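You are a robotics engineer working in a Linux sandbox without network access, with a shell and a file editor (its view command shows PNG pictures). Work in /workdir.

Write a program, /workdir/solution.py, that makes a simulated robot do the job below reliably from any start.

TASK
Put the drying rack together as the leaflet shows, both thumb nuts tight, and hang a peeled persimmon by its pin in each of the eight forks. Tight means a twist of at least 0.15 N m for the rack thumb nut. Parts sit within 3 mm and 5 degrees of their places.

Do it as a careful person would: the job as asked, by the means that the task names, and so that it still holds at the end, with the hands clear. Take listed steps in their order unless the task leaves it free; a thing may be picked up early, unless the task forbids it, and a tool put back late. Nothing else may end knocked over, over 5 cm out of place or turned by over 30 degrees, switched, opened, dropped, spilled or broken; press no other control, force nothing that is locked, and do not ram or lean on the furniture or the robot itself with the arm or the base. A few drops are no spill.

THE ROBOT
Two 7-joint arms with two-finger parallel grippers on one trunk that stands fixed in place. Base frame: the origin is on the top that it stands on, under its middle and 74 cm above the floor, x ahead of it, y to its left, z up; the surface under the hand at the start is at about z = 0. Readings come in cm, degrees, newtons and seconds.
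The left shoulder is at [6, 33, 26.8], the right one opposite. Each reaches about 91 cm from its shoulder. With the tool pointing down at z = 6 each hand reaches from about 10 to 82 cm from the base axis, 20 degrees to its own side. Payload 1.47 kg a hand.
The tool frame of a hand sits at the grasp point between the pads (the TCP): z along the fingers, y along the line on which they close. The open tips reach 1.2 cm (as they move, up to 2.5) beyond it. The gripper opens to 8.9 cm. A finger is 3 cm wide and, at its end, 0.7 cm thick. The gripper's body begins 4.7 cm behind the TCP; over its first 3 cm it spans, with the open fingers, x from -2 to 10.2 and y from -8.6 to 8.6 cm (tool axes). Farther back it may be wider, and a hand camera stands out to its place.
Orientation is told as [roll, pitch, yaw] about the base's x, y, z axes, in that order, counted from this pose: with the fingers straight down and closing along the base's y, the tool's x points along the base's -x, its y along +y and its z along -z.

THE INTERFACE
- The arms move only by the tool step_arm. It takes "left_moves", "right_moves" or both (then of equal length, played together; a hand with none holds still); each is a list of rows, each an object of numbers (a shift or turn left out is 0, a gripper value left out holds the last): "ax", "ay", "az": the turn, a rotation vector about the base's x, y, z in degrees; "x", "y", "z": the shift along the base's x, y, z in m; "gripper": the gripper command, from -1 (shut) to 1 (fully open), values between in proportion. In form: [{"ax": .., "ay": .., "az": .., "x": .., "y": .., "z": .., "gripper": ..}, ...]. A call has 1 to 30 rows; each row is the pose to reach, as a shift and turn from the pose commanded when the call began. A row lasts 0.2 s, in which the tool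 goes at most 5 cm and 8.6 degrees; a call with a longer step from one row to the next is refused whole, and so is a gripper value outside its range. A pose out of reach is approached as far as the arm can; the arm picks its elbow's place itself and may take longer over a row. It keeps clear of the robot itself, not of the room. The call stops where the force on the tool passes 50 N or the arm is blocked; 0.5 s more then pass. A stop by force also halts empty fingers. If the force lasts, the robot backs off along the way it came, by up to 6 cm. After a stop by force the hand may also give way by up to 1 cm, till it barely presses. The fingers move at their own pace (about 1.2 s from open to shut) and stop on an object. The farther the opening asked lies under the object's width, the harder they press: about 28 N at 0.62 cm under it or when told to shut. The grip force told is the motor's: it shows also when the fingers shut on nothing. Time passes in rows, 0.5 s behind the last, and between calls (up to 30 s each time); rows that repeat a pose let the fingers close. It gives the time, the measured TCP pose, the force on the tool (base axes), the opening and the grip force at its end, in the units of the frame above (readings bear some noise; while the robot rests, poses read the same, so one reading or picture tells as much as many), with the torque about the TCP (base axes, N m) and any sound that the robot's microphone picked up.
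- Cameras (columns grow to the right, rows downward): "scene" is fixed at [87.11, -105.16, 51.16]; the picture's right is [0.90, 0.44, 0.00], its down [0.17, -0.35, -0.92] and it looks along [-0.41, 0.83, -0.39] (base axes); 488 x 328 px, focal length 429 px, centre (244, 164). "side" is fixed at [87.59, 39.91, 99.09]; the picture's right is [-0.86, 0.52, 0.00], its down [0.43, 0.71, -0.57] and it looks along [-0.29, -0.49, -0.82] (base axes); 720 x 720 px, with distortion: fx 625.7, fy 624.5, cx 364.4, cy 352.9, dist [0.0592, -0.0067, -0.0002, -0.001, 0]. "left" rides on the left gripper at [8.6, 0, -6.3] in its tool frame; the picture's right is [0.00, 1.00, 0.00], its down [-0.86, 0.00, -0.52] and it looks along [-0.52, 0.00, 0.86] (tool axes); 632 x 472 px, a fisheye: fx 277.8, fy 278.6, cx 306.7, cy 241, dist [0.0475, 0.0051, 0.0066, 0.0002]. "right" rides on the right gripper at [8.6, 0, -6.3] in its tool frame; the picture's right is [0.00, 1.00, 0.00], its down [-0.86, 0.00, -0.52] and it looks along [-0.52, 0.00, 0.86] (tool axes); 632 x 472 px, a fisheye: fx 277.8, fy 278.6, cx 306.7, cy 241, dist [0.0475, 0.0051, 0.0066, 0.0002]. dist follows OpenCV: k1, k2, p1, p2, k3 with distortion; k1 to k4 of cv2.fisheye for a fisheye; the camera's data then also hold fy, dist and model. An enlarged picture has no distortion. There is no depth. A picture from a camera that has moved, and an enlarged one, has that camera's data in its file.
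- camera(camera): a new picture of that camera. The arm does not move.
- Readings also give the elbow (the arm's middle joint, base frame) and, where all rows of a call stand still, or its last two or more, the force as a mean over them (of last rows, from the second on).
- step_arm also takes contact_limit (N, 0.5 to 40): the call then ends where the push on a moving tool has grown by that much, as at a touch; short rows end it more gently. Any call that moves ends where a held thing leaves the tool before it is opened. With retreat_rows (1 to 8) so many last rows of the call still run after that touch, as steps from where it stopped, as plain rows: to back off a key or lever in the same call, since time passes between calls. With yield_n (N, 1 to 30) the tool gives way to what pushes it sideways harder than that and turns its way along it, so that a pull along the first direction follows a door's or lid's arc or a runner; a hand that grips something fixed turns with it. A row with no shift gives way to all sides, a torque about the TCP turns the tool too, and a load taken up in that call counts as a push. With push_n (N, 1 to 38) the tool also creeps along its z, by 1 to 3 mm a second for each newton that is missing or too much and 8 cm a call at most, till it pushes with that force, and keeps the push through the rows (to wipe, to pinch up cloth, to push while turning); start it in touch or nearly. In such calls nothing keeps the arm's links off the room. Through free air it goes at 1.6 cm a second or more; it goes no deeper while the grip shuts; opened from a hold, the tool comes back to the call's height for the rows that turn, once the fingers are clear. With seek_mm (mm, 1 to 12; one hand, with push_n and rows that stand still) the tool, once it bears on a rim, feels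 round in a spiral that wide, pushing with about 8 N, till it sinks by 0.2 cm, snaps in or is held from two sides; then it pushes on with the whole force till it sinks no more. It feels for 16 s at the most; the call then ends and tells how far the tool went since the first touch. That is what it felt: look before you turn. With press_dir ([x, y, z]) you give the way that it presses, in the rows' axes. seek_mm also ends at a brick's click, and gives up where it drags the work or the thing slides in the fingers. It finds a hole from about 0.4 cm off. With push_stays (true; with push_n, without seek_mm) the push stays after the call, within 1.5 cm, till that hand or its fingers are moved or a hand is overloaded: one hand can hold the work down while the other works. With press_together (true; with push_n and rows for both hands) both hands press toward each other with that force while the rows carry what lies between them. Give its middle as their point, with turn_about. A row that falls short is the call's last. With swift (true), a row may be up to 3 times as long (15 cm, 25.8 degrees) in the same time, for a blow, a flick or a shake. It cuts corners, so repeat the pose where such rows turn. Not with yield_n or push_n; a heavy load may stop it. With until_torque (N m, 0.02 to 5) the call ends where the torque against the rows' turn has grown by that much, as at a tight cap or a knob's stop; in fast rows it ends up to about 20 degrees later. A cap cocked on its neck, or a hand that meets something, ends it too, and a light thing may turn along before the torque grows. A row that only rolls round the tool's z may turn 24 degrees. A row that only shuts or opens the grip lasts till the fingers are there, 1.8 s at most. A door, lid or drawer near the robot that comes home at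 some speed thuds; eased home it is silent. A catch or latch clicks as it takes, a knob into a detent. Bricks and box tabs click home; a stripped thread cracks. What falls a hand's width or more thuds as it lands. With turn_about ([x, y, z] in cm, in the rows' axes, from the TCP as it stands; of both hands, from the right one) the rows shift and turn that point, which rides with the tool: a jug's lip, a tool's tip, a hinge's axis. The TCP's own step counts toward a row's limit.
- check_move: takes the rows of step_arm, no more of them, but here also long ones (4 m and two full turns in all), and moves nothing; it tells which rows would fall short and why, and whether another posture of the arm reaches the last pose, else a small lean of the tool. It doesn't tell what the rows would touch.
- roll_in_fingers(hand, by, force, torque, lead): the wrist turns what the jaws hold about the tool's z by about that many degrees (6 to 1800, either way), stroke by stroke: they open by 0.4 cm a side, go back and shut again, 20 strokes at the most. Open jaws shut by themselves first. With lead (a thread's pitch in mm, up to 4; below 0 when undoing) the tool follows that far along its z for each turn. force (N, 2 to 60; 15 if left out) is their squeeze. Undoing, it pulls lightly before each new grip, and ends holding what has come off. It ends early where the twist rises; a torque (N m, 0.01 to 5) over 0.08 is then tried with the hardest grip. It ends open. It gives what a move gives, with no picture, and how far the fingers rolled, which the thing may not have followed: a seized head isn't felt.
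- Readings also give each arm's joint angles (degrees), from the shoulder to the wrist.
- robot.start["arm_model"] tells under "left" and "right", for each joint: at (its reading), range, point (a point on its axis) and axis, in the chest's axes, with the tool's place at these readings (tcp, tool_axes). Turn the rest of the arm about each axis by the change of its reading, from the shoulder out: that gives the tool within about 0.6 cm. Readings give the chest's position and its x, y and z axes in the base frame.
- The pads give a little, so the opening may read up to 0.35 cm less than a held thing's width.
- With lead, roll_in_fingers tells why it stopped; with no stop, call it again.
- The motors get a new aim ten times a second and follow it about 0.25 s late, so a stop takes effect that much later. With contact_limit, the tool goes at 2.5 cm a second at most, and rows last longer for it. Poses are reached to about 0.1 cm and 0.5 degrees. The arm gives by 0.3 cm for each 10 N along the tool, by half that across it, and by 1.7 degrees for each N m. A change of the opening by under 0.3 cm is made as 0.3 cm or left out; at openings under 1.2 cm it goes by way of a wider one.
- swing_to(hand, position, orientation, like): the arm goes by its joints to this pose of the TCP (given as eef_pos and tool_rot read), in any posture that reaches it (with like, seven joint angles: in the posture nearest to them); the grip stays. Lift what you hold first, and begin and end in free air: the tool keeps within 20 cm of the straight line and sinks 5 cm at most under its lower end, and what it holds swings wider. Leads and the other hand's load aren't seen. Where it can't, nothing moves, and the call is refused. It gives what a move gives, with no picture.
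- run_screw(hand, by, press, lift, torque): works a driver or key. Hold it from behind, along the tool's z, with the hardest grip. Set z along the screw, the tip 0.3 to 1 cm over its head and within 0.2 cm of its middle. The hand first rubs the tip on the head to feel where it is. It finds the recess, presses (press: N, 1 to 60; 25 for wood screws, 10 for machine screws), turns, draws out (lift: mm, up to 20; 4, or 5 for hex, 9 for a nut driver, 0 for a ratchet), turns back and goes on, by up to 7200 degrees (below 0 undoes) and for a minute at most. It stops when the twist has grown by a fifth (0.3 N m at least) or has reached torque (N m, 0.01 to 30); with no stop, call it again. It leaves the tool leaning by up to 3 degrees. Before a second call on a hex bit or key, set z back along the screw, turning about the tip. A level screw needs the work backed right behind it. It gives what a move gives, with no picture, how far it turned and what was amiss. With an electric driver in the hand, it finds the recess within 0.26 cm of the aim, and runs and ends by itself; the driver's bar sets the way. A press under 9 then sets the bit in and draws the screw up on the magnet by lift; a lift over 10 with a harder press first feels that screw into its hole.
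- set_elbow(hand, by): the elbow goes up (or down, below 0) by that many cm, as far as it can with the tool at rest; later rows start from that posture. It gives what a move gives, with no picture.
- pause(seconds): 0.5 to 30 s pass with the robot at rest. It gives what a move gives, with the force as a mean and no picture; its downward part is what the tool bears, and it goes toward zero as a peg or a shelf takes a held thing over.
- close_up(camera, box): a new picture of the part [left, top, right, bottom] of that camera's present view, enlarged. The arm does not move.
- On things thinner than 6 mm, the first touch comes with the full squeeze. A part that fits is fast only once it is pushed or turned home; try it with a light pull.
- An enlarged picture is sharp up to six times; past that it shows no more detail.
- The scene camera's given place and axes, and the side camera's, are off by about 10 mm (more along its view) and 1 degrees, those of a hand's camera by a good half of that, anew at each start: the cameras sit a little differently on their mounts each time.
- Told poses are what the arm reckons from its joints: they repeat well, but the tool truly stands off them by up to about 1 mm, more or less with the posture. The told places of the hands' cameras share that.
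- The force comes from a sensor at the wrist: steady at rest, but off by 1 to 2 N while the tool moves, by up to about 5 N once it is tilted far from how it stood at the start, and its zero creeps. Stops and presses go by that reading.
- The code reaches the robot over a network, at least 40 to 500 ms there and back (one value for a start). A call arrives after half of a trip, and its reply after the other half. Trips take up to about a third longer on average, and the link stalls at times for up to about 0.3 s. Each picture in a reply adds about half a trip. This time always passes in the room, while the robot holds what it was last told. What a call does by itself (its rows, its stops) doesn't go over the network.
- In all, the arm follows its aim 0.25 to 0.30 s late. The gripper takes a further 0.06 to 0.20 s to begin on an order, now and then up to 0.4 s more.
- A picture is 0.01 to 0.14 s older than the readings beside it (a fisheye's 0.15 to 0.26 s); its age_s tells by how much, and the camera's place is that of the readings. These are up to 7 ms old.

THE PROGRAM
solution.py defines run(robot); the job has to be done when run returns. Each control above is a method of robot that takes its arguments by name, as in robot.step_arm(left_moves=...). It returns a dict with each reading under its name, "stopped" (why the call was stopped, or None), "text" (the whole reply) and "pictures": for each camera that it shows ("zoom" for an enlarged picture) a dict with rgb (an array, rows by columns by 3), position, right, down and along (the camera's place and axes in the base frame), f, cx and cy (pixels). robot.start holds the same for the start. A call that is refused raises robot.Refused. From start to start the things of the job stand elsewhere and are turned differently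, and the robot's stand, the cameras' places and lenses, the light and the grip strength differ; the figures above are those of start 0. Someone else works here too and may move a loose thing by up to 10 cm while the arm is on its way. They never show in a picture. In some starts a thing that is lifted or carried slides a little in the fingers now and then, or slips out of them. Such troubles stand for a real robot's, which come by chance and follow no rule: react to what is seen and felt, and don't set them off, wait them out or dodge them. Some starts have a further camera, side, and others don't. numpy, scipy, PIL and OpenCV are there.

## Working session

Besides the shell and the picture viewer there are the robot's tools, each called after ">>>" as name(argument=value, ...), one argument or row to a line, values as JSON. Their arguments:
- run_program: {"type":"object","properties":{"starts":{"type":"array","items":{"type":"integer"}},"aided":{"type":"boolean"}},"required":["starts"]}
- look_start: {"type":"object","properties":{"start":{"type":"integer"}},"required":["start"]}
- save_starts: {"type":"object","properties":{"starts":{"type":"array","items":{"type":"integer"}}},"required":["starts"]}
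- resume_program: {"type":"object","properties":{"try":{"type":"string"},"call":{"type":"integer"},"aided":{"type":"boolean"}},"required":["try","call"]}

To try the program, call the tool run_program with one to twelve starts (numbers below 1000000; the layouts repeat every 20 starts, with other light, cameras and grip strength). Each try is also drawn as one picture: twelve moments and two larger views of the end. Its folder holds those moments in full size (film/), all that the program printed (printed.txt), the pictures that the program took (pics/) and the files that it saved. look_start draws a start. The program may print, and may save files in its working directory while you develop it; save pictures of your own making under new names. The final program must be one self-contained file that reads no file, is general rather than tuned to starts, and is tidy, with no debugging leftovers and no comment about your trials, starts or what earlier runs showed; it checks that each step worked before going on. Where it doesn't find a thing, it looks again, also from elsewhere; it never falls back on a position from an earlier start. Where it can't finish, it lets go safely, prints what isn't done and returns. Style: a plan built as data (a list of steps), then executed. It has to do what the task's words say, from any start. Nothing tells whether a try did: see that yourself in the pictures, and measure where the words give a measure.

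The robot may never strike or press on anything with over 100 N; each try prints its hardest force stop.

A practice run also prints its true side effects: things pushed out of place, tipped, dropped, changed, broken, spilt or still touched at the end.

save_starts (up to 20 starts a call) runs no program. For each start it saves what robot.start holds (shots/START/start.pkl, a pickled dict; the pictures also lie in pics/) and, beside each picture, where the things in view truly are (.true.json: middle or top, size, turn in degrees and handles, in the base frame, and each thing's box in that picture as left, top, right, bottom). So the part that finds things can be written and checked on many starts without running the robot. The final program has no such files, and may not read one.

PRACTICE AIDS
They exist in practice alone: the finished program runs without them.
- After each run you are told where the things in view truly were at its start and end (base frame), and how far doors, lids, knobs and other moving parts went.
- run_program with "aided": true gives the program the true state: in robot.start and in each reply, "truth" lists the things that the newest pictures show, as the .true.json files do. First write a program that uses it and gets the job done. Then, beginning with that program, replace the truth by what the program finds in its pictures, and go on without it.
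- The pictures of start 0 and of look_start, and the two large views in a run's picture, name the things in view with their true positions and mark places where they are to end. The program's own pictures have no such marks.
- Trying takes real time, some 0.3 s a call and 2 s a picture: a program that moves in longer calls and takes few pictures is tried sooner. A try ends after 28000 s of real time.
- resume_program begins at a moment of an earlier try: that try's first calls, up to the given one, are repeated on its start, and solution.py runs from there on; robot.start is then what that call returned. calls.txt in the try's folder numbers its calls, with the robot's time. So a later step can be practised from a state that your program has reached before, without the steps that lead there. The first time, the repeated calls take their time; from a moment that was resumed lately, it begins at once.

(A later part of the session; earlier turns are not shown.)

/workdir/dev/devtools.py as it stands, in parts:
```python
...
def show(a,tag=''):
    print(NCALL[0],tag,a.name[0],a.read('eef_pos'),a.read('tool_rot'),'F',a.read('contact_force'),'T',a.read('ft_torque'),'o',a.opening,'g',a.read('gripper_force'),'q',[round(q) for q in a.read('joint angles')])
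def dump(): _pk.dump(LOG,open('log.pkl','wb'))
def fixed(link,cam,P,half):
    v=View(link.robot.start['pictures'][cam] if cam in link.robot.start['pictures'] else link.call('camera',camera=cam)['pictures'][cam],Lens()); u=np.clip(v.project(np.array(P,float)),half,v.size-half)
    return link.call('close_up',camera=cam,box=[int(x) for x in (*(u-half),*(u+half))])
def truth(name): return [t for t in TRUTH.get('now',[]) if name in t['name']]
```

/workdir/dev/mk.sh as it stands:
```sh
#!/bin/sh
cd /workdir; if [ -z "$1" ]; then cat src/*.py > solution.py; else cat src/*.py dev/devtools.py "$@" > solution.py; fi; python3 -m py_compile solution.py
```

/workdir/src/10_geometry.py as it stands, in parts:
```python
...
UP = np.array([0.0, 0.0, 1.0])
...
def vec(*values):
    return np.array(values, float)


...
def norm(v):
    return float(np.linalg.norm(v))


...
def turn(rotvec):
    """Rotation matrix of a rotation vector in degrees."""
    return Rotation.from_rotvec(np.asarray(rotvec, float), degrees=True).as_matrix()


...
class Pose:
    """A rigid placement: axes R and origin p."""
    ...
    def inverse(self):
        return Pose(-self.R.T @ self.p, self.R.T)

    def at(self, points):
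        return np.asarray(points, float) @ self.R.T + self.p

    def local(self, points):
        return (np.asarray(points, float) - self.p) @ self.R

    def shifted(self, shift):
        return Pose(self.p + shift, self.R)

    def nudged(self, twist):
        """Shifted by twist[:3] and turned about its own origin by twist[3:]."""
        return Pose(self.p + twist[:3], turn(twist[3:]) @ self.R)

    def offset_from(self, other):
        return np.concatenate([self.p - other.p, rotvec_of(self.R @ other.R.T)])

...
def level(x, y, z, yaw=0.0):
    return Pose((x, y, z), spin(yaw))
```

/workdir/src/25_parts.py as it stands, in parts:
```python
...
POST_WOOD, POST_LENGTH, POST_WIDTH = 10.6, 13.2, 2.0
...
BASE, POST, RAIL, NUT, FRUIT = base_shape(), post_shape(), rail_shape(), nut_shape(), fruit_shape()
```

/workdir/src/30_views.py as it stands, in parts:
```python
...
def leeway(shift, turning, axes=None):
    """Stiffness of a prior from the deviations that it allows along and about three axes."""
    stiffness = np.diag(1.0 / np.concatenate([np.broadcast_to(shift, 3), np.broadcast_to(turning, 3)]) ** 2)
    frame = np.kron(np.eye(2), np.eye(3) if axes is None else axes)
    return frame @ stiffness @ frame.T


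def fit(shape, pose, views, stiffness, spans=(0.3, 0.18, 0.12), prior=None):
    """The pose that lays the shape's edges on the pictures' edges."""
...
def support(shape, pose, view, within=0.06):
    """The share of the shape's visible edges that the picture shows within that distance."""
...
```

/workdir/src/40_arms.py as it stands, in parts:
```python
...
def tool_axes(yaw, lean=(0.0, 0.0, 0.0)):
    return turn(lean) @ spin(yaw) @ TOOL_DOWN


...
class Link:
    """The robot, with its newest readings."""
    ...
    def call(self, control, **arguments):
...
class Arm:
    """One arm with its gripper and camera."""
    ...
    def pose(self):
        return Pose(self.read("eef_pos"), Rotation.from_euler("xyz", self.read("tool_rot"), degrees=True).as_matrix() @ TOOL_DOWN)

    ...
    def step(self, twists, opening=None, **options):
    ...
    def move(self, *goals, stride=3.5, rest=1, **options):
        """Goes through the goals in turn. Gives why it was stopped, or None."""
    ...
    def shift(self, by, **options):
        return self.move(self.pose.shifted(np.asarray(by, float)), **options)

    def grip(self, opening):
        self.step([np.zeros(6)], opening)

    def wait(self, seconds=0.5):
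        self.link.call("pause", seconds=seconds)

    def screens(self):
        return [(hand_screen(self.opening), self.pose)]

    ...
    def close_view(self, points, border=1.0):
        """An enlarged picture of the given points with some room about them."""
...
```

View /tmp/v/m.jpg

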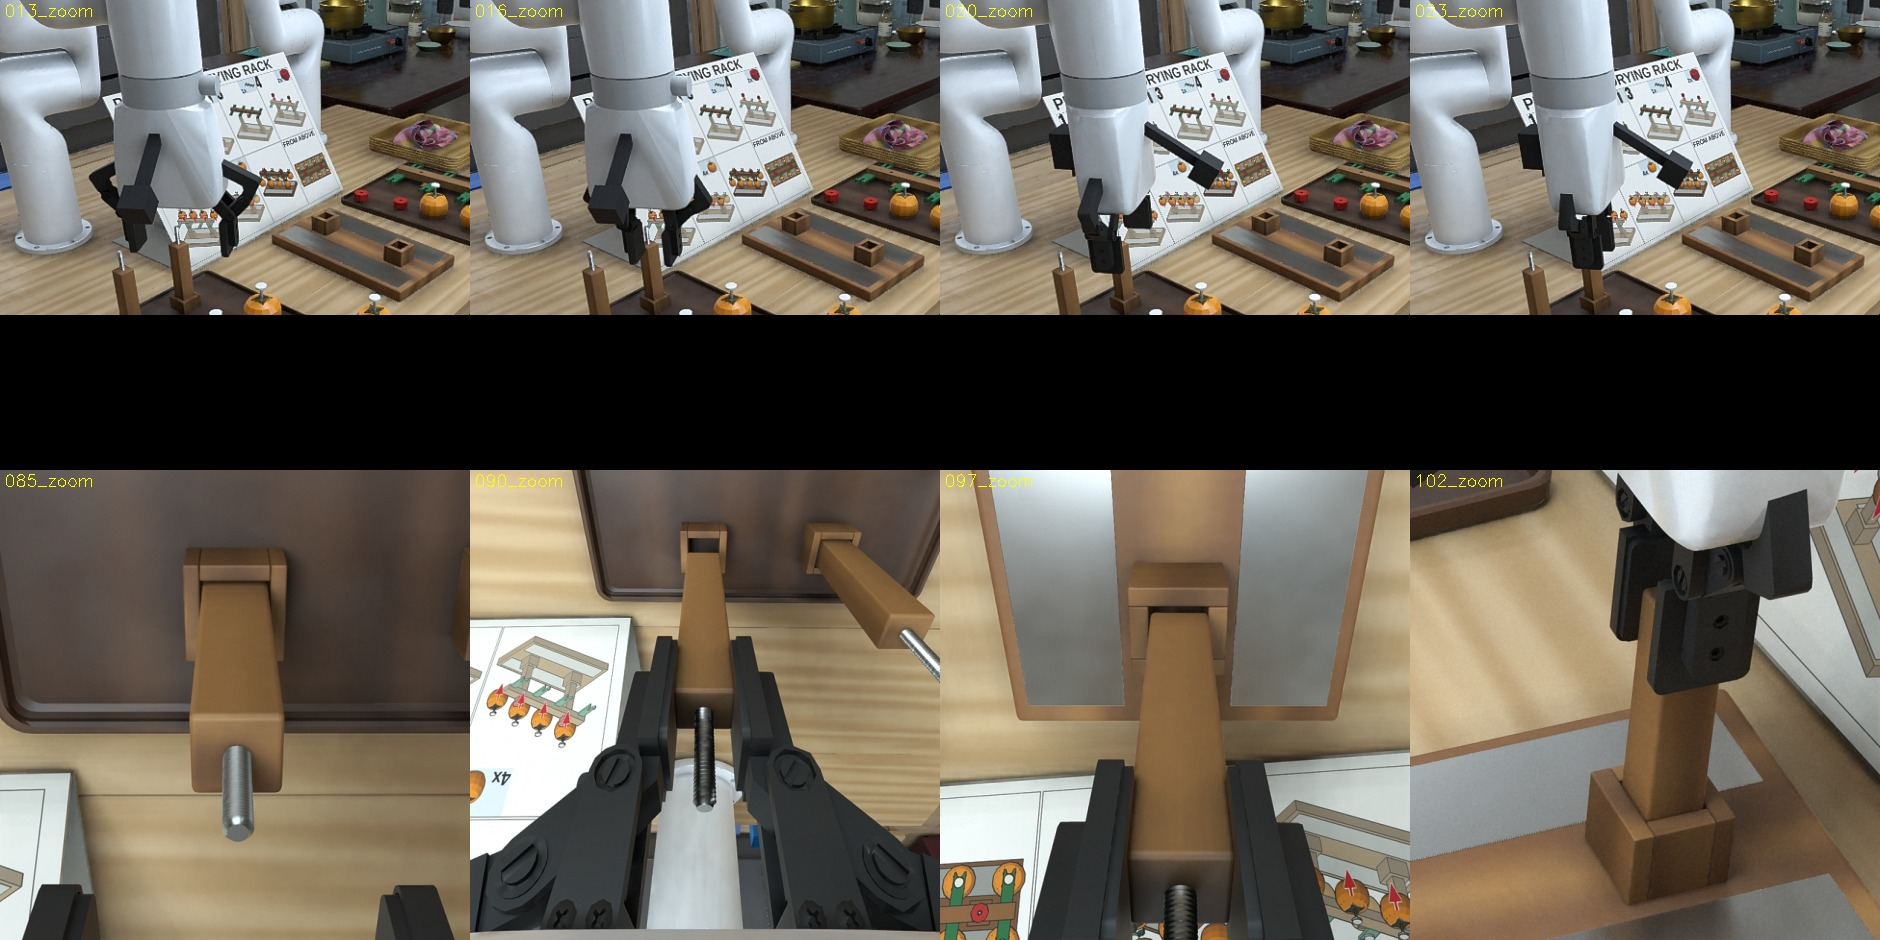

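```bash
cd /workdir && cat > dev/e4.py <<'E'
def settle(a,goal,point,tol=0.05):
    for k in range(4):
        e=goal.offset_from(a.pose); miss=norm((goal.at(point)-a.pose.at(point))[:2])
        if miss<tol and norm(e[3:])<0.6: break
        e[3:]=0 if norm(e[3:])<0.6 else e[3:]
        e[:3]=goal.at(point)-a.pose.nudged(np.r_[0,0,0,e[3:]]).at(point)
        a.step([e,e])
    print('   settle',k,(goal.at(point)-a.pose.at(point)),goal.offset_from(a.pose)[3:])
def run(robot):
    link=Link(robot); 
    robot.start['pictures']={c:link.call('camera',camera=c)['pictures'][c] for c in ('left','right','side','scene')}
    L=Arm(link,'left'); R=Arm(link,'right')
    L.lens.offset=Pose([-0.39,-0.23,-0.19],turn([0.3,-0.17,0.45])); R.lens.offset=Pose([-0.15,-0.03,0.6],turn([0.72,0.23,-0.11]))
    R.shift([0,0,-0.6],stride=0.1,contact_limit=15); R.wait(); show(R,'pressed')
    R.shift([0,0,0.5],stride=0.1,contact_limit=5); R.wait(); show(R,'pulled')
    R.shift([0,0,-0.6],stride=0.1,contact_limit=4); R.grip(4); R.shift([0,0,9])
    R.move(Pose([45,-33,22],tool_axes(180)),Pose([41.5,-42.5,19],tool_axes(180)),rest=3)
    post=level(41.5,-42.5,0.5,90)
    g=Pose(post.at([0,0,POST_WOOD-2.2+2.5]),tool_axes(post.yaw+90))
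    R.move(g.shifted(5*UP),g,stride=1.5,rest=3); R.grip(0); held=R.pose.inverse()@post
    R.shift([0,0,14],stride=2); show(R,'lift')
    base=level(51.8,-4.53,0,176.05)
    def goal(z): return base@level(-8,0,z,-90)@held.inverse()
    R.move(goal(13),goal(5.3),rest=3); settle(R,goal(5.3),held.p)
    R.shift([0,0,-3.8],stride=0.2,contact_limit=4); R.wait(); show(R,'down'); print('foot',base.local((R.pose@held).p))
    R.grip(4); R.shift([0,0,9]); R.move(Pose([45,-45,28],tool_axes(180)))
    # rail
    L.grip(4.5); rail=level(52.05,27.4,1.5,0.6)
    g=Pose(rail.at([0,0,0.2+2.48]),tool_axes(rail.yaw+180))
    L.move(g.shifted(14*UP),rest=3)
    v=L.close_view(rail.at([[13.5,6,0],[-13.5,-6,0],[13.5,-6,0]]),1); rail=fit(RAIL,rail,[v],leeway([1,1,.05],[.1,.1,5])); print('rail',rail.p,rail.yaw,support(RAIL,rail,v))
    g=Pose(rail.at([0,0,0.2+2.48]),tool_axes(rail.yaw+180))
    L.move(g,stride=1.5,rest=2); L.grip(0); show(L,'shut'); held=L.pose.inverse()@rail
    L.shift([0,0,18],stride=2); show(L,'lift')
    def goal(z): return base@level(0,0,z,180)@held.inverse()
    L.move(goal(17.5),rest=3); show(L,'over')
    v=L.close_view((L.pose@held).at([[13.5,6,0],[-9,-6,0],[13.5,-6,0]]),1)
    q=fit(RAIL,L.pose@held,[v],leeway([1,.1,1],[1,3,1])); print('inhand',(L.pose.inverse()@q).offset_from(held),support(RAIL,q,v)); held=L.pose.inverse()@q
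    v.screens.append((RAIL,q)); b=fit(BASE,base,[v],leeway([1,1,.05],[.1,.1,2])); print('base',b.p,b.yaw,support(BASE,b,v))
    L.move(goal(15.5)); settle(L,goal(15.5),held.p)
    L.close_view((L.pose@held).at([[8,0,1.6]]),2)
    L.shift([0,0,-3.4],stride=0.2,contact_limit=4); L.wait(); show(L,'down'); print('rail at',(base.inverse()@L.pose@held).p)
    L.grip(4.5); L.shift([0,0,8]); fixed(link,'side',base.at([0,0,10]),130)
    # nut
    nut=level(47.7,14.1,0.5,-91.2+22.5)
    g=Pose(nut.at([0,0,0.7+2.48]),tool_axes(nut.yaw+225))
    L.move(g.shifted(20*UP),g.shifted(6*UP),rest=3)
    v=L.close_view(nut.at([[0,0,1]]),2.5); nut=fit(NUT,nut,[v],leeway([1,1,.05],[.1,.1,5])); print('nut',nut.p,nut.yaw,support(NUT,nut,v))
    g=Pose(nut.at([0,0,0.7+2.48]),tool_axes(nut.yaw+225))
    L.move(g,stride=1.5,rest=2); settle(L,g,vec(0,0,2)); L.grip(0); show(L,'shut'); held=L.pose.inverse()@nut
    L.shift([0,0,18],stride=2); show(L,'lift')
    def goal(z): return base@level(8,0,z,90)@held.inverse()
    L.move(goal(18),goal(15.7),rest=3); show(L,'over')
    v=L.close_view((L.pose@held).at([[0,0,0]]),4)
    q=fit(NUT,L.pose@held,[v],leeway([1,.1,1],[1,3,1])); print('inhand',(L.pose.inverse()@q).offset_from(held),support(NUT,q,v))
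    settle(L,goal(15.5),held.p)
    L.shift([0,0,-1.5],stride=0.1,contact_limit=3); L.wait(); show(L,'down'); print('nut at',(base.inverse()@L.pose@held).p)
    fixed(link,'scene',base.at([8,0,15]),25)
    dump()
E
dev/mk.sh dev/e4.py
```

```text
(no output)
```

>>> resume_program(
  try="006_start2",
  call=81,
  aided=true,
)

```text
start 2: the program ran to its end; ended at 210 s after 49 calls; force stops 0; side effects: gam knob0 is still touched; picture: runs/007_start2/film.png
truly, at the start (base frame, cm): drying rack base middle [51.8, -4.5, 2.4], turned 176.0 degrees; rack post middle [41.5, -42.5, 7.1], turned 90.0 degrees; rack post middle [41.5, -33.5, 7.1], turned 90.0 degrees; fork rail middle [52.0, 27.4, 2.3], turned -179.0 degrees; peeled persimmon middle [62.5, -46.2, 3.8], turned 90.0 degrees; peeled persimmon middle [62.5, -38.0, 3.8], turned 127.0 degrees; peeled persimmon middle [66.8, -21.9, 3.3], turned 14.0 degrees; peeled persimmon middle [53.5, -46.2, 3.8], turned -159.0 degrees; peeled persimmon middle [53.5, -38.0, 3.8], turned -122.0 degrees; peeled persimmon middle [53.5, -29.8, 3.8], turned -85.0 degrees; peeled persimmon middle [62.7, 15.5, 3.8], turned -47.0 degrees; peeled persimmon middle [54.2, 15.4, 3.8], turned -10.0 degrees; rack thumb nut middle [47.7, 14.1, 1.5], turned -91.0 degrees; rack thumb nut middle [39.6, 12.3, 1.5], turned -151.0 degrees; fork rail tray middle [52.1, 22.4, 0.8], turned 91.0 degrees; drying rack leaflet middle [24.2, -6.5, 13.3], turned 92.0 degrees
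truly, at the end (base frame, cm): drying rack base middle [51.8, -4.5, 2.4], turned 176.0 degrees; rack post middle [59.8, -5.0, 8.6], turned 86.0 degrees; rack post middle [43.8, -4.0, 8.6], turned 86.0 degrees; fork rail middle [51.8, -4.6, 13.3], turned 176.0 degrees; peeled persimmon middle [62.5, -46.2, 3.8], turned 90.0 degrees; peeled persimmon middle [62.5, -38.0, 3.8], turned 127.0 degrees; peeled persimmon middle [66.8, -21.9, 3.3], turned 14.0 degrees; peeled persimmon middle [53.5, -46.2, 3.8], turned -159.0 degrees; peeled persimmon middle [53.5, -38.0, 3.8], turned -122.0 degrees; peeled persimmon middle [53.5, -29.8, 3.8], turned -85.0 degrees; peeled persimmon middle [62.7, 15.5, 3.8], turned -47.0 degrees; peeled persimmon middle [54.2, 15.4, 3.8], turned -10.0 degrees; rack thumb nut middle [43.8, -4.0, 15.6], turned -116.0 degrees; rack thumb nut middle [39.6, 12.3, 1.5], turned -151.0 degrees; drying rack leaflet middle [24.2, -6.5, 13.3], turned 92.0 degrees; persimmon tray middle [52.5, -38.0, 1.3], turned 90.0 degrees
 as the tool got
15 lift r [41.55, -42.51, 25.44] [0.0, 0.0, -179.8] F [-0.3, 0.0, -0.1] T [-0.01, -0.04, -0.02] o 2.0 g 27.9 q [-12, -21, -2, 133, -1, 68, -14]
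   settle 0 [0.03 0.02 0.02] [0.01 0.1  0.25]
   [17 step_arm] stopped in row 20 (right hand): the force on the tool changed by as much as was asked; the commanded pose now lies on the row's line, as far along as the tool got
18 down r [59.75, -5.06, 12.9] [0.0, 0.1, 176.0] F [-0.5, 0.1, 0.7] T [0.01, -0.01, -0.01] o 2.0 g 28.3 q [12, 33, 20, 90, -12, 59, 39]
foot [-8.04 -0.01  2.  ]
rail [52.12 27.43  1.54] 0.21861303326206438 0.6925800985619586
26 shut l [52.09, 27.38, 4.21] [0.0, -0.1, -179.8] F [0.3, -0.1, 0.2] T [0.0, -0.02, 0.0] o 2.4 g 27.4 q [4, 17, 3, 130, -2, 33, 8]
27 lift l [52.02, 27.43, 22.22] [0.0, -0.1, -179.8] F [0.3, -0.5, -0.6] T [0.07, 0.03, 0.02] o 2.4 g 27.5 q [3, -1, 4, 119, 0, 62, 7]
28 over l [51.8, -4.6, 20.14] [0.0, -0.5, 175.9] F [0.3, -0.3, -0.6] T [0.05, 0.04, 0.01] o 2.4 g 27.6 q [26, 26, 17, 88, -8, 68, 40]
inhand [-0.    0.01  0.05  0.   -0.05  0.26] 0.7171889787133462
base [51.72 -4.46 -0.01] 176.01404036533074 0.7116884054016894
   settle 3 [0.01 0.01 0.  ] [-0.11  0.22 -0.01]
   [35 step_arm] stopped in row 17 (left hand): the force on the tool changed by as much as was asked; the commanded pose now lies on the row's line, as far along as the tool got
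36 down l [51.8, -4.62, 15.23] [0.0, 0.0, 176.4] F [0.3, -0.6, 0.9] T [0.07, 0.18, 0.02] o 2.4 g 27.9 q [26, 28, 16, 93, -9, 60, 41]
rail at [-0.04  0.05 12.51]
nut [47.73 14.05  0.5 ] -68.92157166991771 0.7544064881292345
   settle 0 [-0.01  0.03 -0.07] [-0.08 -0.18  0.18]
43 shut l [47.75, 14.02, 3.74] [0.0, -0.2, 155.9] F [0.3, -0.2, 0.5] T [0.03, 0.05, 0.01] o 2.6 g 28.0 q [13, 17, 11, 131, -6, 32, 5]
44 lift l [47.77, 14.03, 21.76] [0.0, -0.2, 155.9] F [0.2, -0.6, 0.1] T [0.08, 0.02, 0.0] o 2.6 g 27.9 q [12, -1, 13, 120, 0, 61, 0]
45 over l [43.79, -4.0, 18.91] [0.1, 0.0, 131.0] F [0.1, -0.4, 0.1] T [0.05, 0.02, 0.01] o 2.6 g 27.6 q [24, 14, 23, 107, -6, 60, 0]
inhand [ 0.    0.   -0.01 -0.02  0.11  0.07] 0.6954017452868435
   settle 0 [ 0.03 -0.   -0.17] [ 0.22  0.06 -0.13]
   [47 step_arm] stopped in row 13 (left hand): the force on the tool changed by as much as was asked; the commanded pose now lies on the row's line, as far along as the tool got
48 down l [43.82, -4.03, 17.98] [0.1, -0.1, 131.0] F [0.2, -0.4, 0.6] T [0.07, 0.04, -0.01] o 2.6 g 27.8 q [24, 15, 23, 108, -7, 59, 0]
nut at [ 8.    0.02 14.74]
```

```bash
cd /workdir && head -8 runs/007*/printed.txt | cut -c1-200; tail -4 runs/007*/calls.txt; cat > dev/e5.py <<'E'
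def run(robot):
    link=Link(robot); 
    robot.start['pictures']={c:link.call('camera',camera=c)['pictures'][c] for c in ('left','right','side','scene')}
    L=Arm(link,'left'); R=Arm(link,'right')
    L.lens.offset=Pose([-0.39,-0.23,-0.19],turn([0.3,-0.17,0.45]))
    show(L)
    for k,by in enumerate((360,1800,1800)):
        r=link.call('roll_in_fingers',hand='left',by=by,force=15,torque=0.22,lead=1.0); show(L,'roll'); print(r['time_s'],[k for k in r if k not in robot.start])
        fixed(link,'scene',[43.8,-4,15],25); print(truth('nut'))
    dump()
E
dev/mk.sh dev/e5.py
```

```text
6 pressed r [43.91, -3.95, 12.91] [-0.3, 0.5, 176.3] F [-2.9, -1.5, 11.4] T [-0.15, 0.17, -0.01] o 2.0 g 27.6 q [8, 10, 30, 124, -7, 47, 46]
8 pulled r [43.85, -4.01, 12.92] [-0.5, 0.7, 176.3] F [0.8, 0.7, 2.9] T [0.01, -0.08, 0.0] o 2.0 g 28.1 q [8, 9, 30, 125, -7, 47, 46]
   [9 step_arm] stopped in row 4 (right hand): the force on the tool changed by as much as was asked; the commanded pose now lies on the row's line, as far along as the tool got
15 lift r [41.55, -42.51, 25.44] [0.0, 0.0, -179.8] F [-0.3, 0.0, -0.1] T [-0.01, -0.04, -0.02] o 2.0 g 27.9 q [-12, -21, -2, 133, -1, 68, -14]
   settle 0 [0.03 0.02 0.02] [0.01 0.1  0.25]
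   [17 step_arm] stopped in row 20 (right hand): the force on the tool changed by as much as was asked; the commanded pose now lies on the row's line, as far along as the tool got
18 down r [59.75, -5.06, 12.9] [0.0, 0.1, 176.0] F [-0.5, 0.1, 0.7] T [0.01, -0.01, -0.01] o 2.0 g 28.3 q [12, 33, 20, 90, -12, 59, 39]
foot [-8.04 -0.01  2.  ]
127 205.4 s close_up
128 208.7 s step_arm
129 209.7 s pause
130 209.8 s close_up
```

>>> resume_program(
  try="007_start2",
  call=129,
  aided=true,
)

```text
start 2: the program ran to its end; ended at 234 s after 10 calls; force stops 1, the hardest at 58 N; side effects: gam post1 is still touched; picture: runs/008_start2/film.png
truly, at the start (base frame, cm): drying rack base middle [51.8, -4.5, 2.4], turned 176.0 degrees; rack post middle [41.5, -42.5, 7.1], turned 90.0 degrees; rack post middle [41.5, -33.5, 7.1], turned 90.0 degrees; fork rail middle [52.0, 27.4, 2.3], turned -179.0 degrees; peeled persimmon middle [62.5, -46.2, 3.8], turned 90.0 degrees; peeled persimmon middle [62.5, -38.0, 3.8], turned 127.0 degrees; peeled persimmon middle [66.8, -21.9, 3.3], turned 14.0 degrees; peeled persimmon middle [53.5, -46.2, 3.8], turned -159.0 degrees; peeled persimmon middle [53.5, -38.0, 3.8], turned -122.0 degrees; peeled persimmon middle [53.5, -29.8, 3.8], turned -85.0 degrees; peeled persimmon middle [62.7, 15.5, 3.8], turned -47.0 degrees; peeled persimmon middle [54.2, 15.4, 3.8], turned -10.0 degrees; rack thumb nut middle [47.7, 14.1, 1.5], turned -91.0 degrees; rack thumb nut middle [39.6, 12.3, 1.5], turned -151.0 degrees; fork rail tray middle [52.1, 22.4, 0.8], turned 91.0 degrees; drying rack leaflet middle [24.2, -6.5, 13.3], turned 92.0 degrees
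truly, at the end (base frame, cm): drying rack base middle [51.8, -4.5, 2.4], turned 176.0 degrees; rack post middle [59.8, -5.0, 8.6], turned 86.0 degrees; rack post middle [43.7, -4.0, 8.6], turned 86.0 degrees; fork rail middle [53.1, 27.1, 2.3], turned -180.0 degrees; peeled persimmon middle [62.5, -46.2, 3.8], turned 90.0 degrees; peeled persimmon middle [62.5, -38.0, 3.8], turned 127.0 degrees; peeled persimmon middle [66.8, -21.9, 3.3], turned 14.0 degrees; peeled persimmon middle [53.5, -46.2, 3.8], turned -159.0 degrees; peeled persimmon middle [53.5, -38.0, 3.8], turned -122.0 degrees; peeled persimmon middle [53.5, -29.8, 3.8], turned -85.0 degrees; peeled persimmon middle [63.4, 15.2, 3.8], turned -47.0 degrees; peeled persimmon middle [54.9, 15.1, 3.8], turned -10.0 degrees; rack thumb nut middle [53.9, -6.3, 3.0], turned 167.0 degrees; rack thumb nut middle [40.3, 12.0, 1.5], turned -151.0 degrees; drying rack leaflet middle [24.2, -6.5, 13.3], turned 92.0 degrees; persimmon tray middle [52.5, -38.0, 1.3], turned 90.0 degrees
4  l [44.78, -4.56, 17.77] [0.1, 0.7, 131.2] F [0.0, -0.5, 0.6] T [0.08, 0.0, 0.0] o 2.56 g 28.2 q [24, 16, 22, 106, -7, 58, 0]
   [5 roll_in_fingers] heard: thud | stops so far: 1, the hardest at 58 N | fingers rolled: 190.0 | strokes: 2 | stopped: the grip shut on nothing
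5 roll l [44.8, -4.54, 17.64] [-0.3, 0.2, 120.9] F [0.3, -0.3, 0.6] T [0.05, 0.03, 0.01] o 0.0 g 22.7 q [17, 18, 30, 106, -11, 59, -8]
229.7 ['heard', 'fingers rolled', 'strokes']
[{'name': 'rack thumb nut', 'centre': [53.9, -6.3, 3.0], 'size': [2.8, 2.8, 1.9], 'yaw': 167.0, 'tilt': 180, 'foot_top_z': [2.0, 3.9]}, {'name': 'rack thumb nut', 'centre': [40.3, 12.0, 1.5], 'size': [2.8, 2.8, 1.9], 'yaw': -151.0, 'tilt': 0, 'foot_top_z': [0.5, 2.4]}]
   [7 roll_in_fingers] stops so far: 1, the hardest at 58 N | fingers rolled: 0.0 | strokes: 0 | stopped: the jaws are shut, and hold nothing
7 roll l [44.8, -4.54, 17.65] [-0.3, 0.2, 120.9] F [0.1, -0.3, 0.5] T [0.04, 0.01, 0.01] o 0.0 g 23.3 q [17, 18, 30, 106, -11, 59, -8]
231.9 ['fingers rolled', 'strokes']
[{'name': 'rack thumb nut', 'centre': [53.9, -6.3, 3.0], 'size': [2.8, 2.8, 1.9], 'yaw': 167.0, 'tilt': 180, 'foot_top_z': [2.0, 3.9]}, {'name': 'rack thumb nut', 'centre': [40.3, 12.0, 1.5], 'size': [2.8, 2.8, 1.9], 'yaw': -151.0, 'tilt': 0, 'foot_top_z': [0.5, 2.4]}]
   [9 roll_in_fingers] stops so far: 1, the hardest at 58 N | fingers rolled: 0.0 | strokes: 0 | stopped: the jaws are shut, and hold nothing
9 roll l [44.8, -4.54, 17.65] [-0.3, 0.2, 120.9] F [0.1, -0.3, 0.5] T [0.05, 0.01, 0.01] o 0.0 g 23.1 q [17, 18, 30, 106, -11, 59, -8]
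234.1 ['fingers rolled', 'strokes']
[{'name': 'rack thumb nut', 'centre': [53.9, -6.3, 3.0], 'size': [2.8, 2.8, 1.9], 'yaw': 167.0, 'tilt': 180, 'foot_top_z': [2.0, 3.9]}, {'name': 'rack thumb nut', 'centre': [40.3, 12.0, 1.5], 'size': [2.8, 2.8, 1.9], 'yaw': -151.0, 'tilt': 0, 'foot_top_z': [0.5, 2.4]}]
```

```bash
cd /workdir; ls; ls src dev runs; wc -l src/*.py dev/*.py; cat dev/mk.sh
```

```text
__pycache__
dev
pics
runs
shots
solution.py
src
start0
dev:
base.py
devtools.py
e1.py
e2.py
e3.py
e4.py
e5.py
lib.py
mk.sh
mont.py
off.py

runs:
002_start1
003_start1
004_start2
005_start2
006_start2
007_start2
008_start2

src:
00_head.py
10_geometry.py
20_shapes.py
25_parts.py
30_views.py
40_arms.py
   13 src/00_head.py
   95 src/10_geometry.py
   95 src/20_shapes.py
   62 src/25_parts.py
  210 src/30_views.py
  174 src/40_arms.py
   87 dev/base.py
   19 dev/devtools.py
   33 dev/e1.py
   19 dev/e2.py
   43 dev/e3.py
   59 dev/e4.py
   10 dev/e5.py
   42 dev/lib.py
   15 dev/mont.py
   19 dev/off.py
  995 total
#!/bin/sh
cd /workdir; if [ -z "$1" ]; then cat src/*.py > solution.py; else cat src/*.py dev/devtools.py "$@" > solution.py; fi; python3 -m py_compile solution.py
```

```bash
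cd /workdir; cat src/00_head.py src/10_geometry.py src/20_shapes.py src/25_parts.py
```

```text
"""Builds the persimmon drying rack and hangs eight persimmons in it.

Lengths are in cm and angles in degrees, in the robot's base frame unless said otherwise.
"""

import itertools
import math

import cv2
import numpy as np
from scipy.spatial import ConvexHull
from scipy.spatial.transform import Rotation

# ------------------------------------------------------------------ geometry

UP = np.array([0.0, 0.0, 1.0])
TOOL_DOWN = np.diag([-1.0, 1.0, -1.0])


def vec(*values):
    return np.array(values, float)


def unit(v):
    v = np.asarray(v, float)
    return v / (np.linalg.norm(v, axis=-1, keepdims=True) + 1e-12)


def norm(v):
    return float(np.linalg.norm(v))


def wrap(angle, period=360.0):
    return (angle + period / 2) % period - period / 2


def turn(rotvec):
    """Rotation matrix of a rotation vector in degrees."""
    return Rotation.from_rotvec(np.asarray(rotvec, float), degrees=True).as_matrix()


def rotvec_of(matrix):
    return Rotation.from_matrix(matrix).as_rotvec(degrees=True)


def spin(angle):
    return turn([0.0, 0.0, angle])


def heading(v):
    return math.degrees(math.atan2(v[1], v[0]))


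def bearing(angle):
    return vec(math.cos(math.radians(angle)), math.sin(math.radians(angle)), 0.0)


def between(a, b):
    """Rotation vector of the shortest turn that takes direction a to direction b."""
    axis = np.cross(a, b)
    angle = math.degrees(math.atan2(norm(axis), float(np.dot(a, b))))
    if norm(axis) < 1e-9:
        axis = np.cross(a, [0.6, 0.8, 0.0])
    return unit(axis) * angle


class Pose:
    """A rigid placement: axes R and origin p."""

    def __init__(self, p=(0.0, 0.0, 0.0), R=None):
        self.p = np.array(p, float)
        self.R = np.eye(3) if R is None else np.array(R, float)

    def __matmul__(self, other):
        return Pose(self.at(other.p), self.R @ other.R)

    def inverse(self):
        return Pose(-self.R.T @ self.p, self.R.T)

    def at(self, points):
        return np.asarray(points, float) @ self.R.T + self.p

    def local(self, points):
        return (np.asarray(points, float) - self.p) @ self.R

    def shifted(self, shift):
        return Pose(self.p + shift, self.R)

    def nudged(self, twist):
        """Shifted by twist[:3] and turned about its own origin by twist[3:]."""
        return Pose(self.p + twist[:3], turn(twist[3:]) @ self.R)

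    def offset_from(self, other):
        return np.concatenate([self.p - other.p, rotvec_of(self.R @ other.R.T)])

    @property
    def yaw(self):
        return heading(self.R[:, 0])

    @property
    def tilt(self):
        return math.degrees(math.acos(float(np.clip(self.R[2, 2], -1.0, 1.0))))


def level(x, y, z, yaw=0.0):
    return Pose((x, y, z), spin(yaw))


# -------------------------------------------------------------------- shapes

def ring(radius, corners, phase=0.0):
    angles = np.radians(phase + np.arange(corners) * 360.0 / corners)
    return radius * np.stack([np.cos(angles), np.sin(angles)], 1)


def oblong(x0, x1, y0, y1):
    return np.array([[x0, y0], [x1, y0], [x1, y1], [x0, y1]], float)


def square(half):
    return oblong(-half, half, -half, half)


class Shape:
    """A part as convex blocks that hide things, and edge samples that can be matched in a picture."""

    def __init__(self, spacing):
        self.spacing = spacing
        self.blocks = []
        self.rows = []

    def edge(self, a, b, face, other, crease=True, weight=1.0):
        """An edge between two faces; one that is no crease shows only as an outline."""
        a, b = np.asarray(a, float), np.asarray(b, float)
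        count = max(1, round(norm(b - a) / self.spacing))
        for share in (np.arange(count) + 0.5) / count:
            self.rows.append([*(a + share * (b - a)), *unit(b - a), *face, *other, crease, weight])

    def line(self, polygon, z, weight=1.0, face=UP, closed=True):
        """An outline that lies flat in a level face."""
        corners = [vec(x, y, z) for x, y in polygon]
        for a, b in zip(corners, corners[1:] + corners[:1] if closed else corners[1:]):
            self.edge(a, b, face, face, True, weight)

    def block(self, corners):
        planes = np.unique(ConvexHull(corners).equations.round(6), axis=0)
        self.blocks.append(planes)

    def prism(self, polygon, z0, z1, top=1.0, bottom=1.0, sides=1.0, creases=True):
        """An upright convex prism; top, bottom and sides weigh its edges."""
        low = np.array([[x, y, z0] for x, y in polygon])
        high = low + (z1 - z0) * UP
        self.block(np.vstack([low, high]))
        normals = unit(np.cross(np.roll(low, -1, 0) - low, UP))
        for i, normal in enumerate(normals):
            j = (i + 1) % len(low)
            if top:
                self.edge(high[i], high[j], UP, normal, creases, top)
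            if bottom:
                self.edge(low[i], low[j], -UP, normal, creases, bottom)
            if sides:
                self.edge(low[j], high[j], normal, normals[j], False, sides)

    def lathe(self, profile, corners, weight=1.0):
        """A convex body of revolution from (radius, height) pairs, seen by its outline."""
        rings = np.array([[[x, y, z] for x, y in ring(r, corners)] for r, z in profile])
        self.block(rings.reshape(-1, 3))
        ahead = np.roll(rings, -1, 1)
        sides = unit(np.cross(ahead[:-1] - rings[:-1], rings[1:] - rings[:-1]))
        faces = [np.tile(-UP, (corners, 1)), *sides, np.tile(UP, (corners, 1))]
        for k, i in itertools.product(range(len(profile)), range(corners)):
            self.edge(rings[k, i], ahead[k, i], faces[k][i], faces[k + 1][i], False, weight)
            if k + 1 < len(profile):
                self.edge(rings[k, i], rings[k + 1, i], sides[k, i - 1], sides[k, i], False, weight)

    def done(self):
        table = np.array(self.rows, float).reshape(-1, 14)
        self.points, self.tangents = table[:, 0:3], table[:, 3:6]
        self.face, self.other = table[:, 6:9], table[:, 9:12]
        self.crease, self.weight = table[:, 12] > 0, table[:, 13]
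        return self

    def hides(self, eye, points, margin):
        """Which sight lines from the eye to the points pass through a block grown by margin."""
        hidden = np.zeros(len(points), bool)
        for planes in self.blocks:
            start = planes[:, :3] @ eye + planes[:, 3] - margin
            rate = (points - eye) @ planes[:, :3].T
            share = -start / np.where(np.abs(rate) < 1e-9, 1e-9, rate)
            enter = np.where(rate < 0, share, 0.0).max(1)
            leave = np.where(rate >= 0, share, 1.0).min(1)
            hidden |= np.maximum(enter, 0.0) < np.minimum(leave, 1.0)
        return hidden

    def visible(self, eye):
        sight = unit(eye - self.points)
        first, second = (self.face * sight).sum(1), (self.other * sight).sum(1)
        shown = np.where(self.crease, np.maximum(first, second) > 0, first * second < 0)
        shown &= np.abs((self.tangents * sight).sum(1)) < 0.97
        index = np.flatnonzero(shown)
        return index[~self.hides(eye, self.points[index], -0.02)]


# --------------------------------------------------------------------- parts

TRAY_FLOOR, TRAY_RIM = 0.5, 1.5
BASE_TOP, SOCKET_TOP, POST_PITCH = 2.0, 4.8, 8.0
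POST_WOOD, POST_LENGTH, POST_WIDTH = 10.6, 13.2, 2.0
RAIL_THICK, RAIL_WIDTH, RAIL_SEAT = 1.6, 2.4, BASE_TOP + POST_WOOD
FORK_PLACES, FORK_TOP, FORK_LIP, FORK_SEAT, FORK_TIP = (-12.0, -4.0, 4.0, 12.0), 0.5, 0.75, 4.55, 6.1
NUT_HEIGHT, NUT_BOSS, NUT_FLATS, NUT_PITCH_MM = 1.9, 0.6, 2.6, 1.0
FRUIT_HEIGHT, FRUIT_SHOULDER, FRUIT_MIDDLE, FRUIT_RADIUS = 6.5, 4.5, 2.2, 2.65
HEAD_WIDTH, HEAD_THICK = 1.6, 0.3


def base_shape():
    shape = Shape(0.5)
    shape.prism(oblong(-14, 14, -7.5, 7.5), 0, BASE_TOP, top=0, bottom=0, sides=0)
    for side in (-1, 1):
        shape.line(oblong(-13, 13, side * 2.41, side * 6.79), BASE_TOP + 0.04)
        shape.prism(square(1.74) + [side * POST_PITCH, 0], BASE_TOP, SOCKET_TOP, bottom=0)
        shape.line(square(1.055) + [side * POST_PITCH, 0], SOCKET_TOP - 0.01, 2.0)
    return shape.done()


def post_shape():
    shape = Shape(0.25)
    shape.prism(square(0.97), 0.03, POST_WOOD - 0.05)
    shape.prism(ring(0.295, 12), POST_WOOD - 0.05, POST_LENGTH, bottom=0, creases=False)
    return shape.done()


def rail_shape():
    shape = Shape(0.35)
    shape.prism(oblong(-13.48, 13.48, -1.19, 1.19), 0, RAIL_THICK, bottom=0.5)
    for side in (-1, 1):
        shape.line(ring(0.395, 12) + [side * POST_PITCH, 0], RAIL_THICK, 2.0)
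        for place in FORK_PLACES:
            shape.prism(oblong(-0.94, 0.94, 1.2, 4.09) * side + [place, 0], 0.03, FORK_TOP, top=0, bottom=0, sides=0)
            shape.line(np.array([[-0.35, 4.09], [0.35, 4.09]]) * side + [place, 0], FORK_TOP, closed=False)
            for hand in (-1, 1):
                prong = np.array([[0.35, 1.2], [0.94, 1.2], [0.94, 6.07], [0.7, 6.07], [0.35, 5.4]]) * [hand, 1]
                shape.prism(prong[::hand] * side + [place, 0], 0.03, FORK_TOP, sides=0, creases=False)
    return shape.done()


def nut_shape():
    shape = Shape(0.15)
    shape.prism(ring(1.405, 8, 22.5), NUT_BOSS, NUT_HEIGHT)
    shape.prism(ring(0.8, 16), 0, NUT_BOSS, top=0, bottom=0.5, sides=0.5, creases=False)
    shape.line(ring(0.335, 12), NUT_HEIGHT)
    return shape.done()


def fruit_shape():
    shape = Shape(0.3)
    shape.lathe([(1.4, 0), (2.05, 0.32), (2.58, 1.4), (2.54, 3.13), (2.08, 3.96), (1.18, 4.34)], 20, 0.4)
    shape.prism(ring(0.2, 10), FRUIT_SHOULDER, FRUIT_HEIGHT - HEAD_THICK, top=0, bottom=0)
    shape.prism(ring(0.785, 24), FRUIT_HEIGHT - HEAD_THICK + 0.03, FRUIT_HEIGHT - 0.02, 2.0, 2.0, 2.0, creases=False)
    return shape.done()


BASE, POST, RAIL, NUT, FRUIT = base_shape(), post_shape(), rail_shape(), nut_shape(), fruit_shape()
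```

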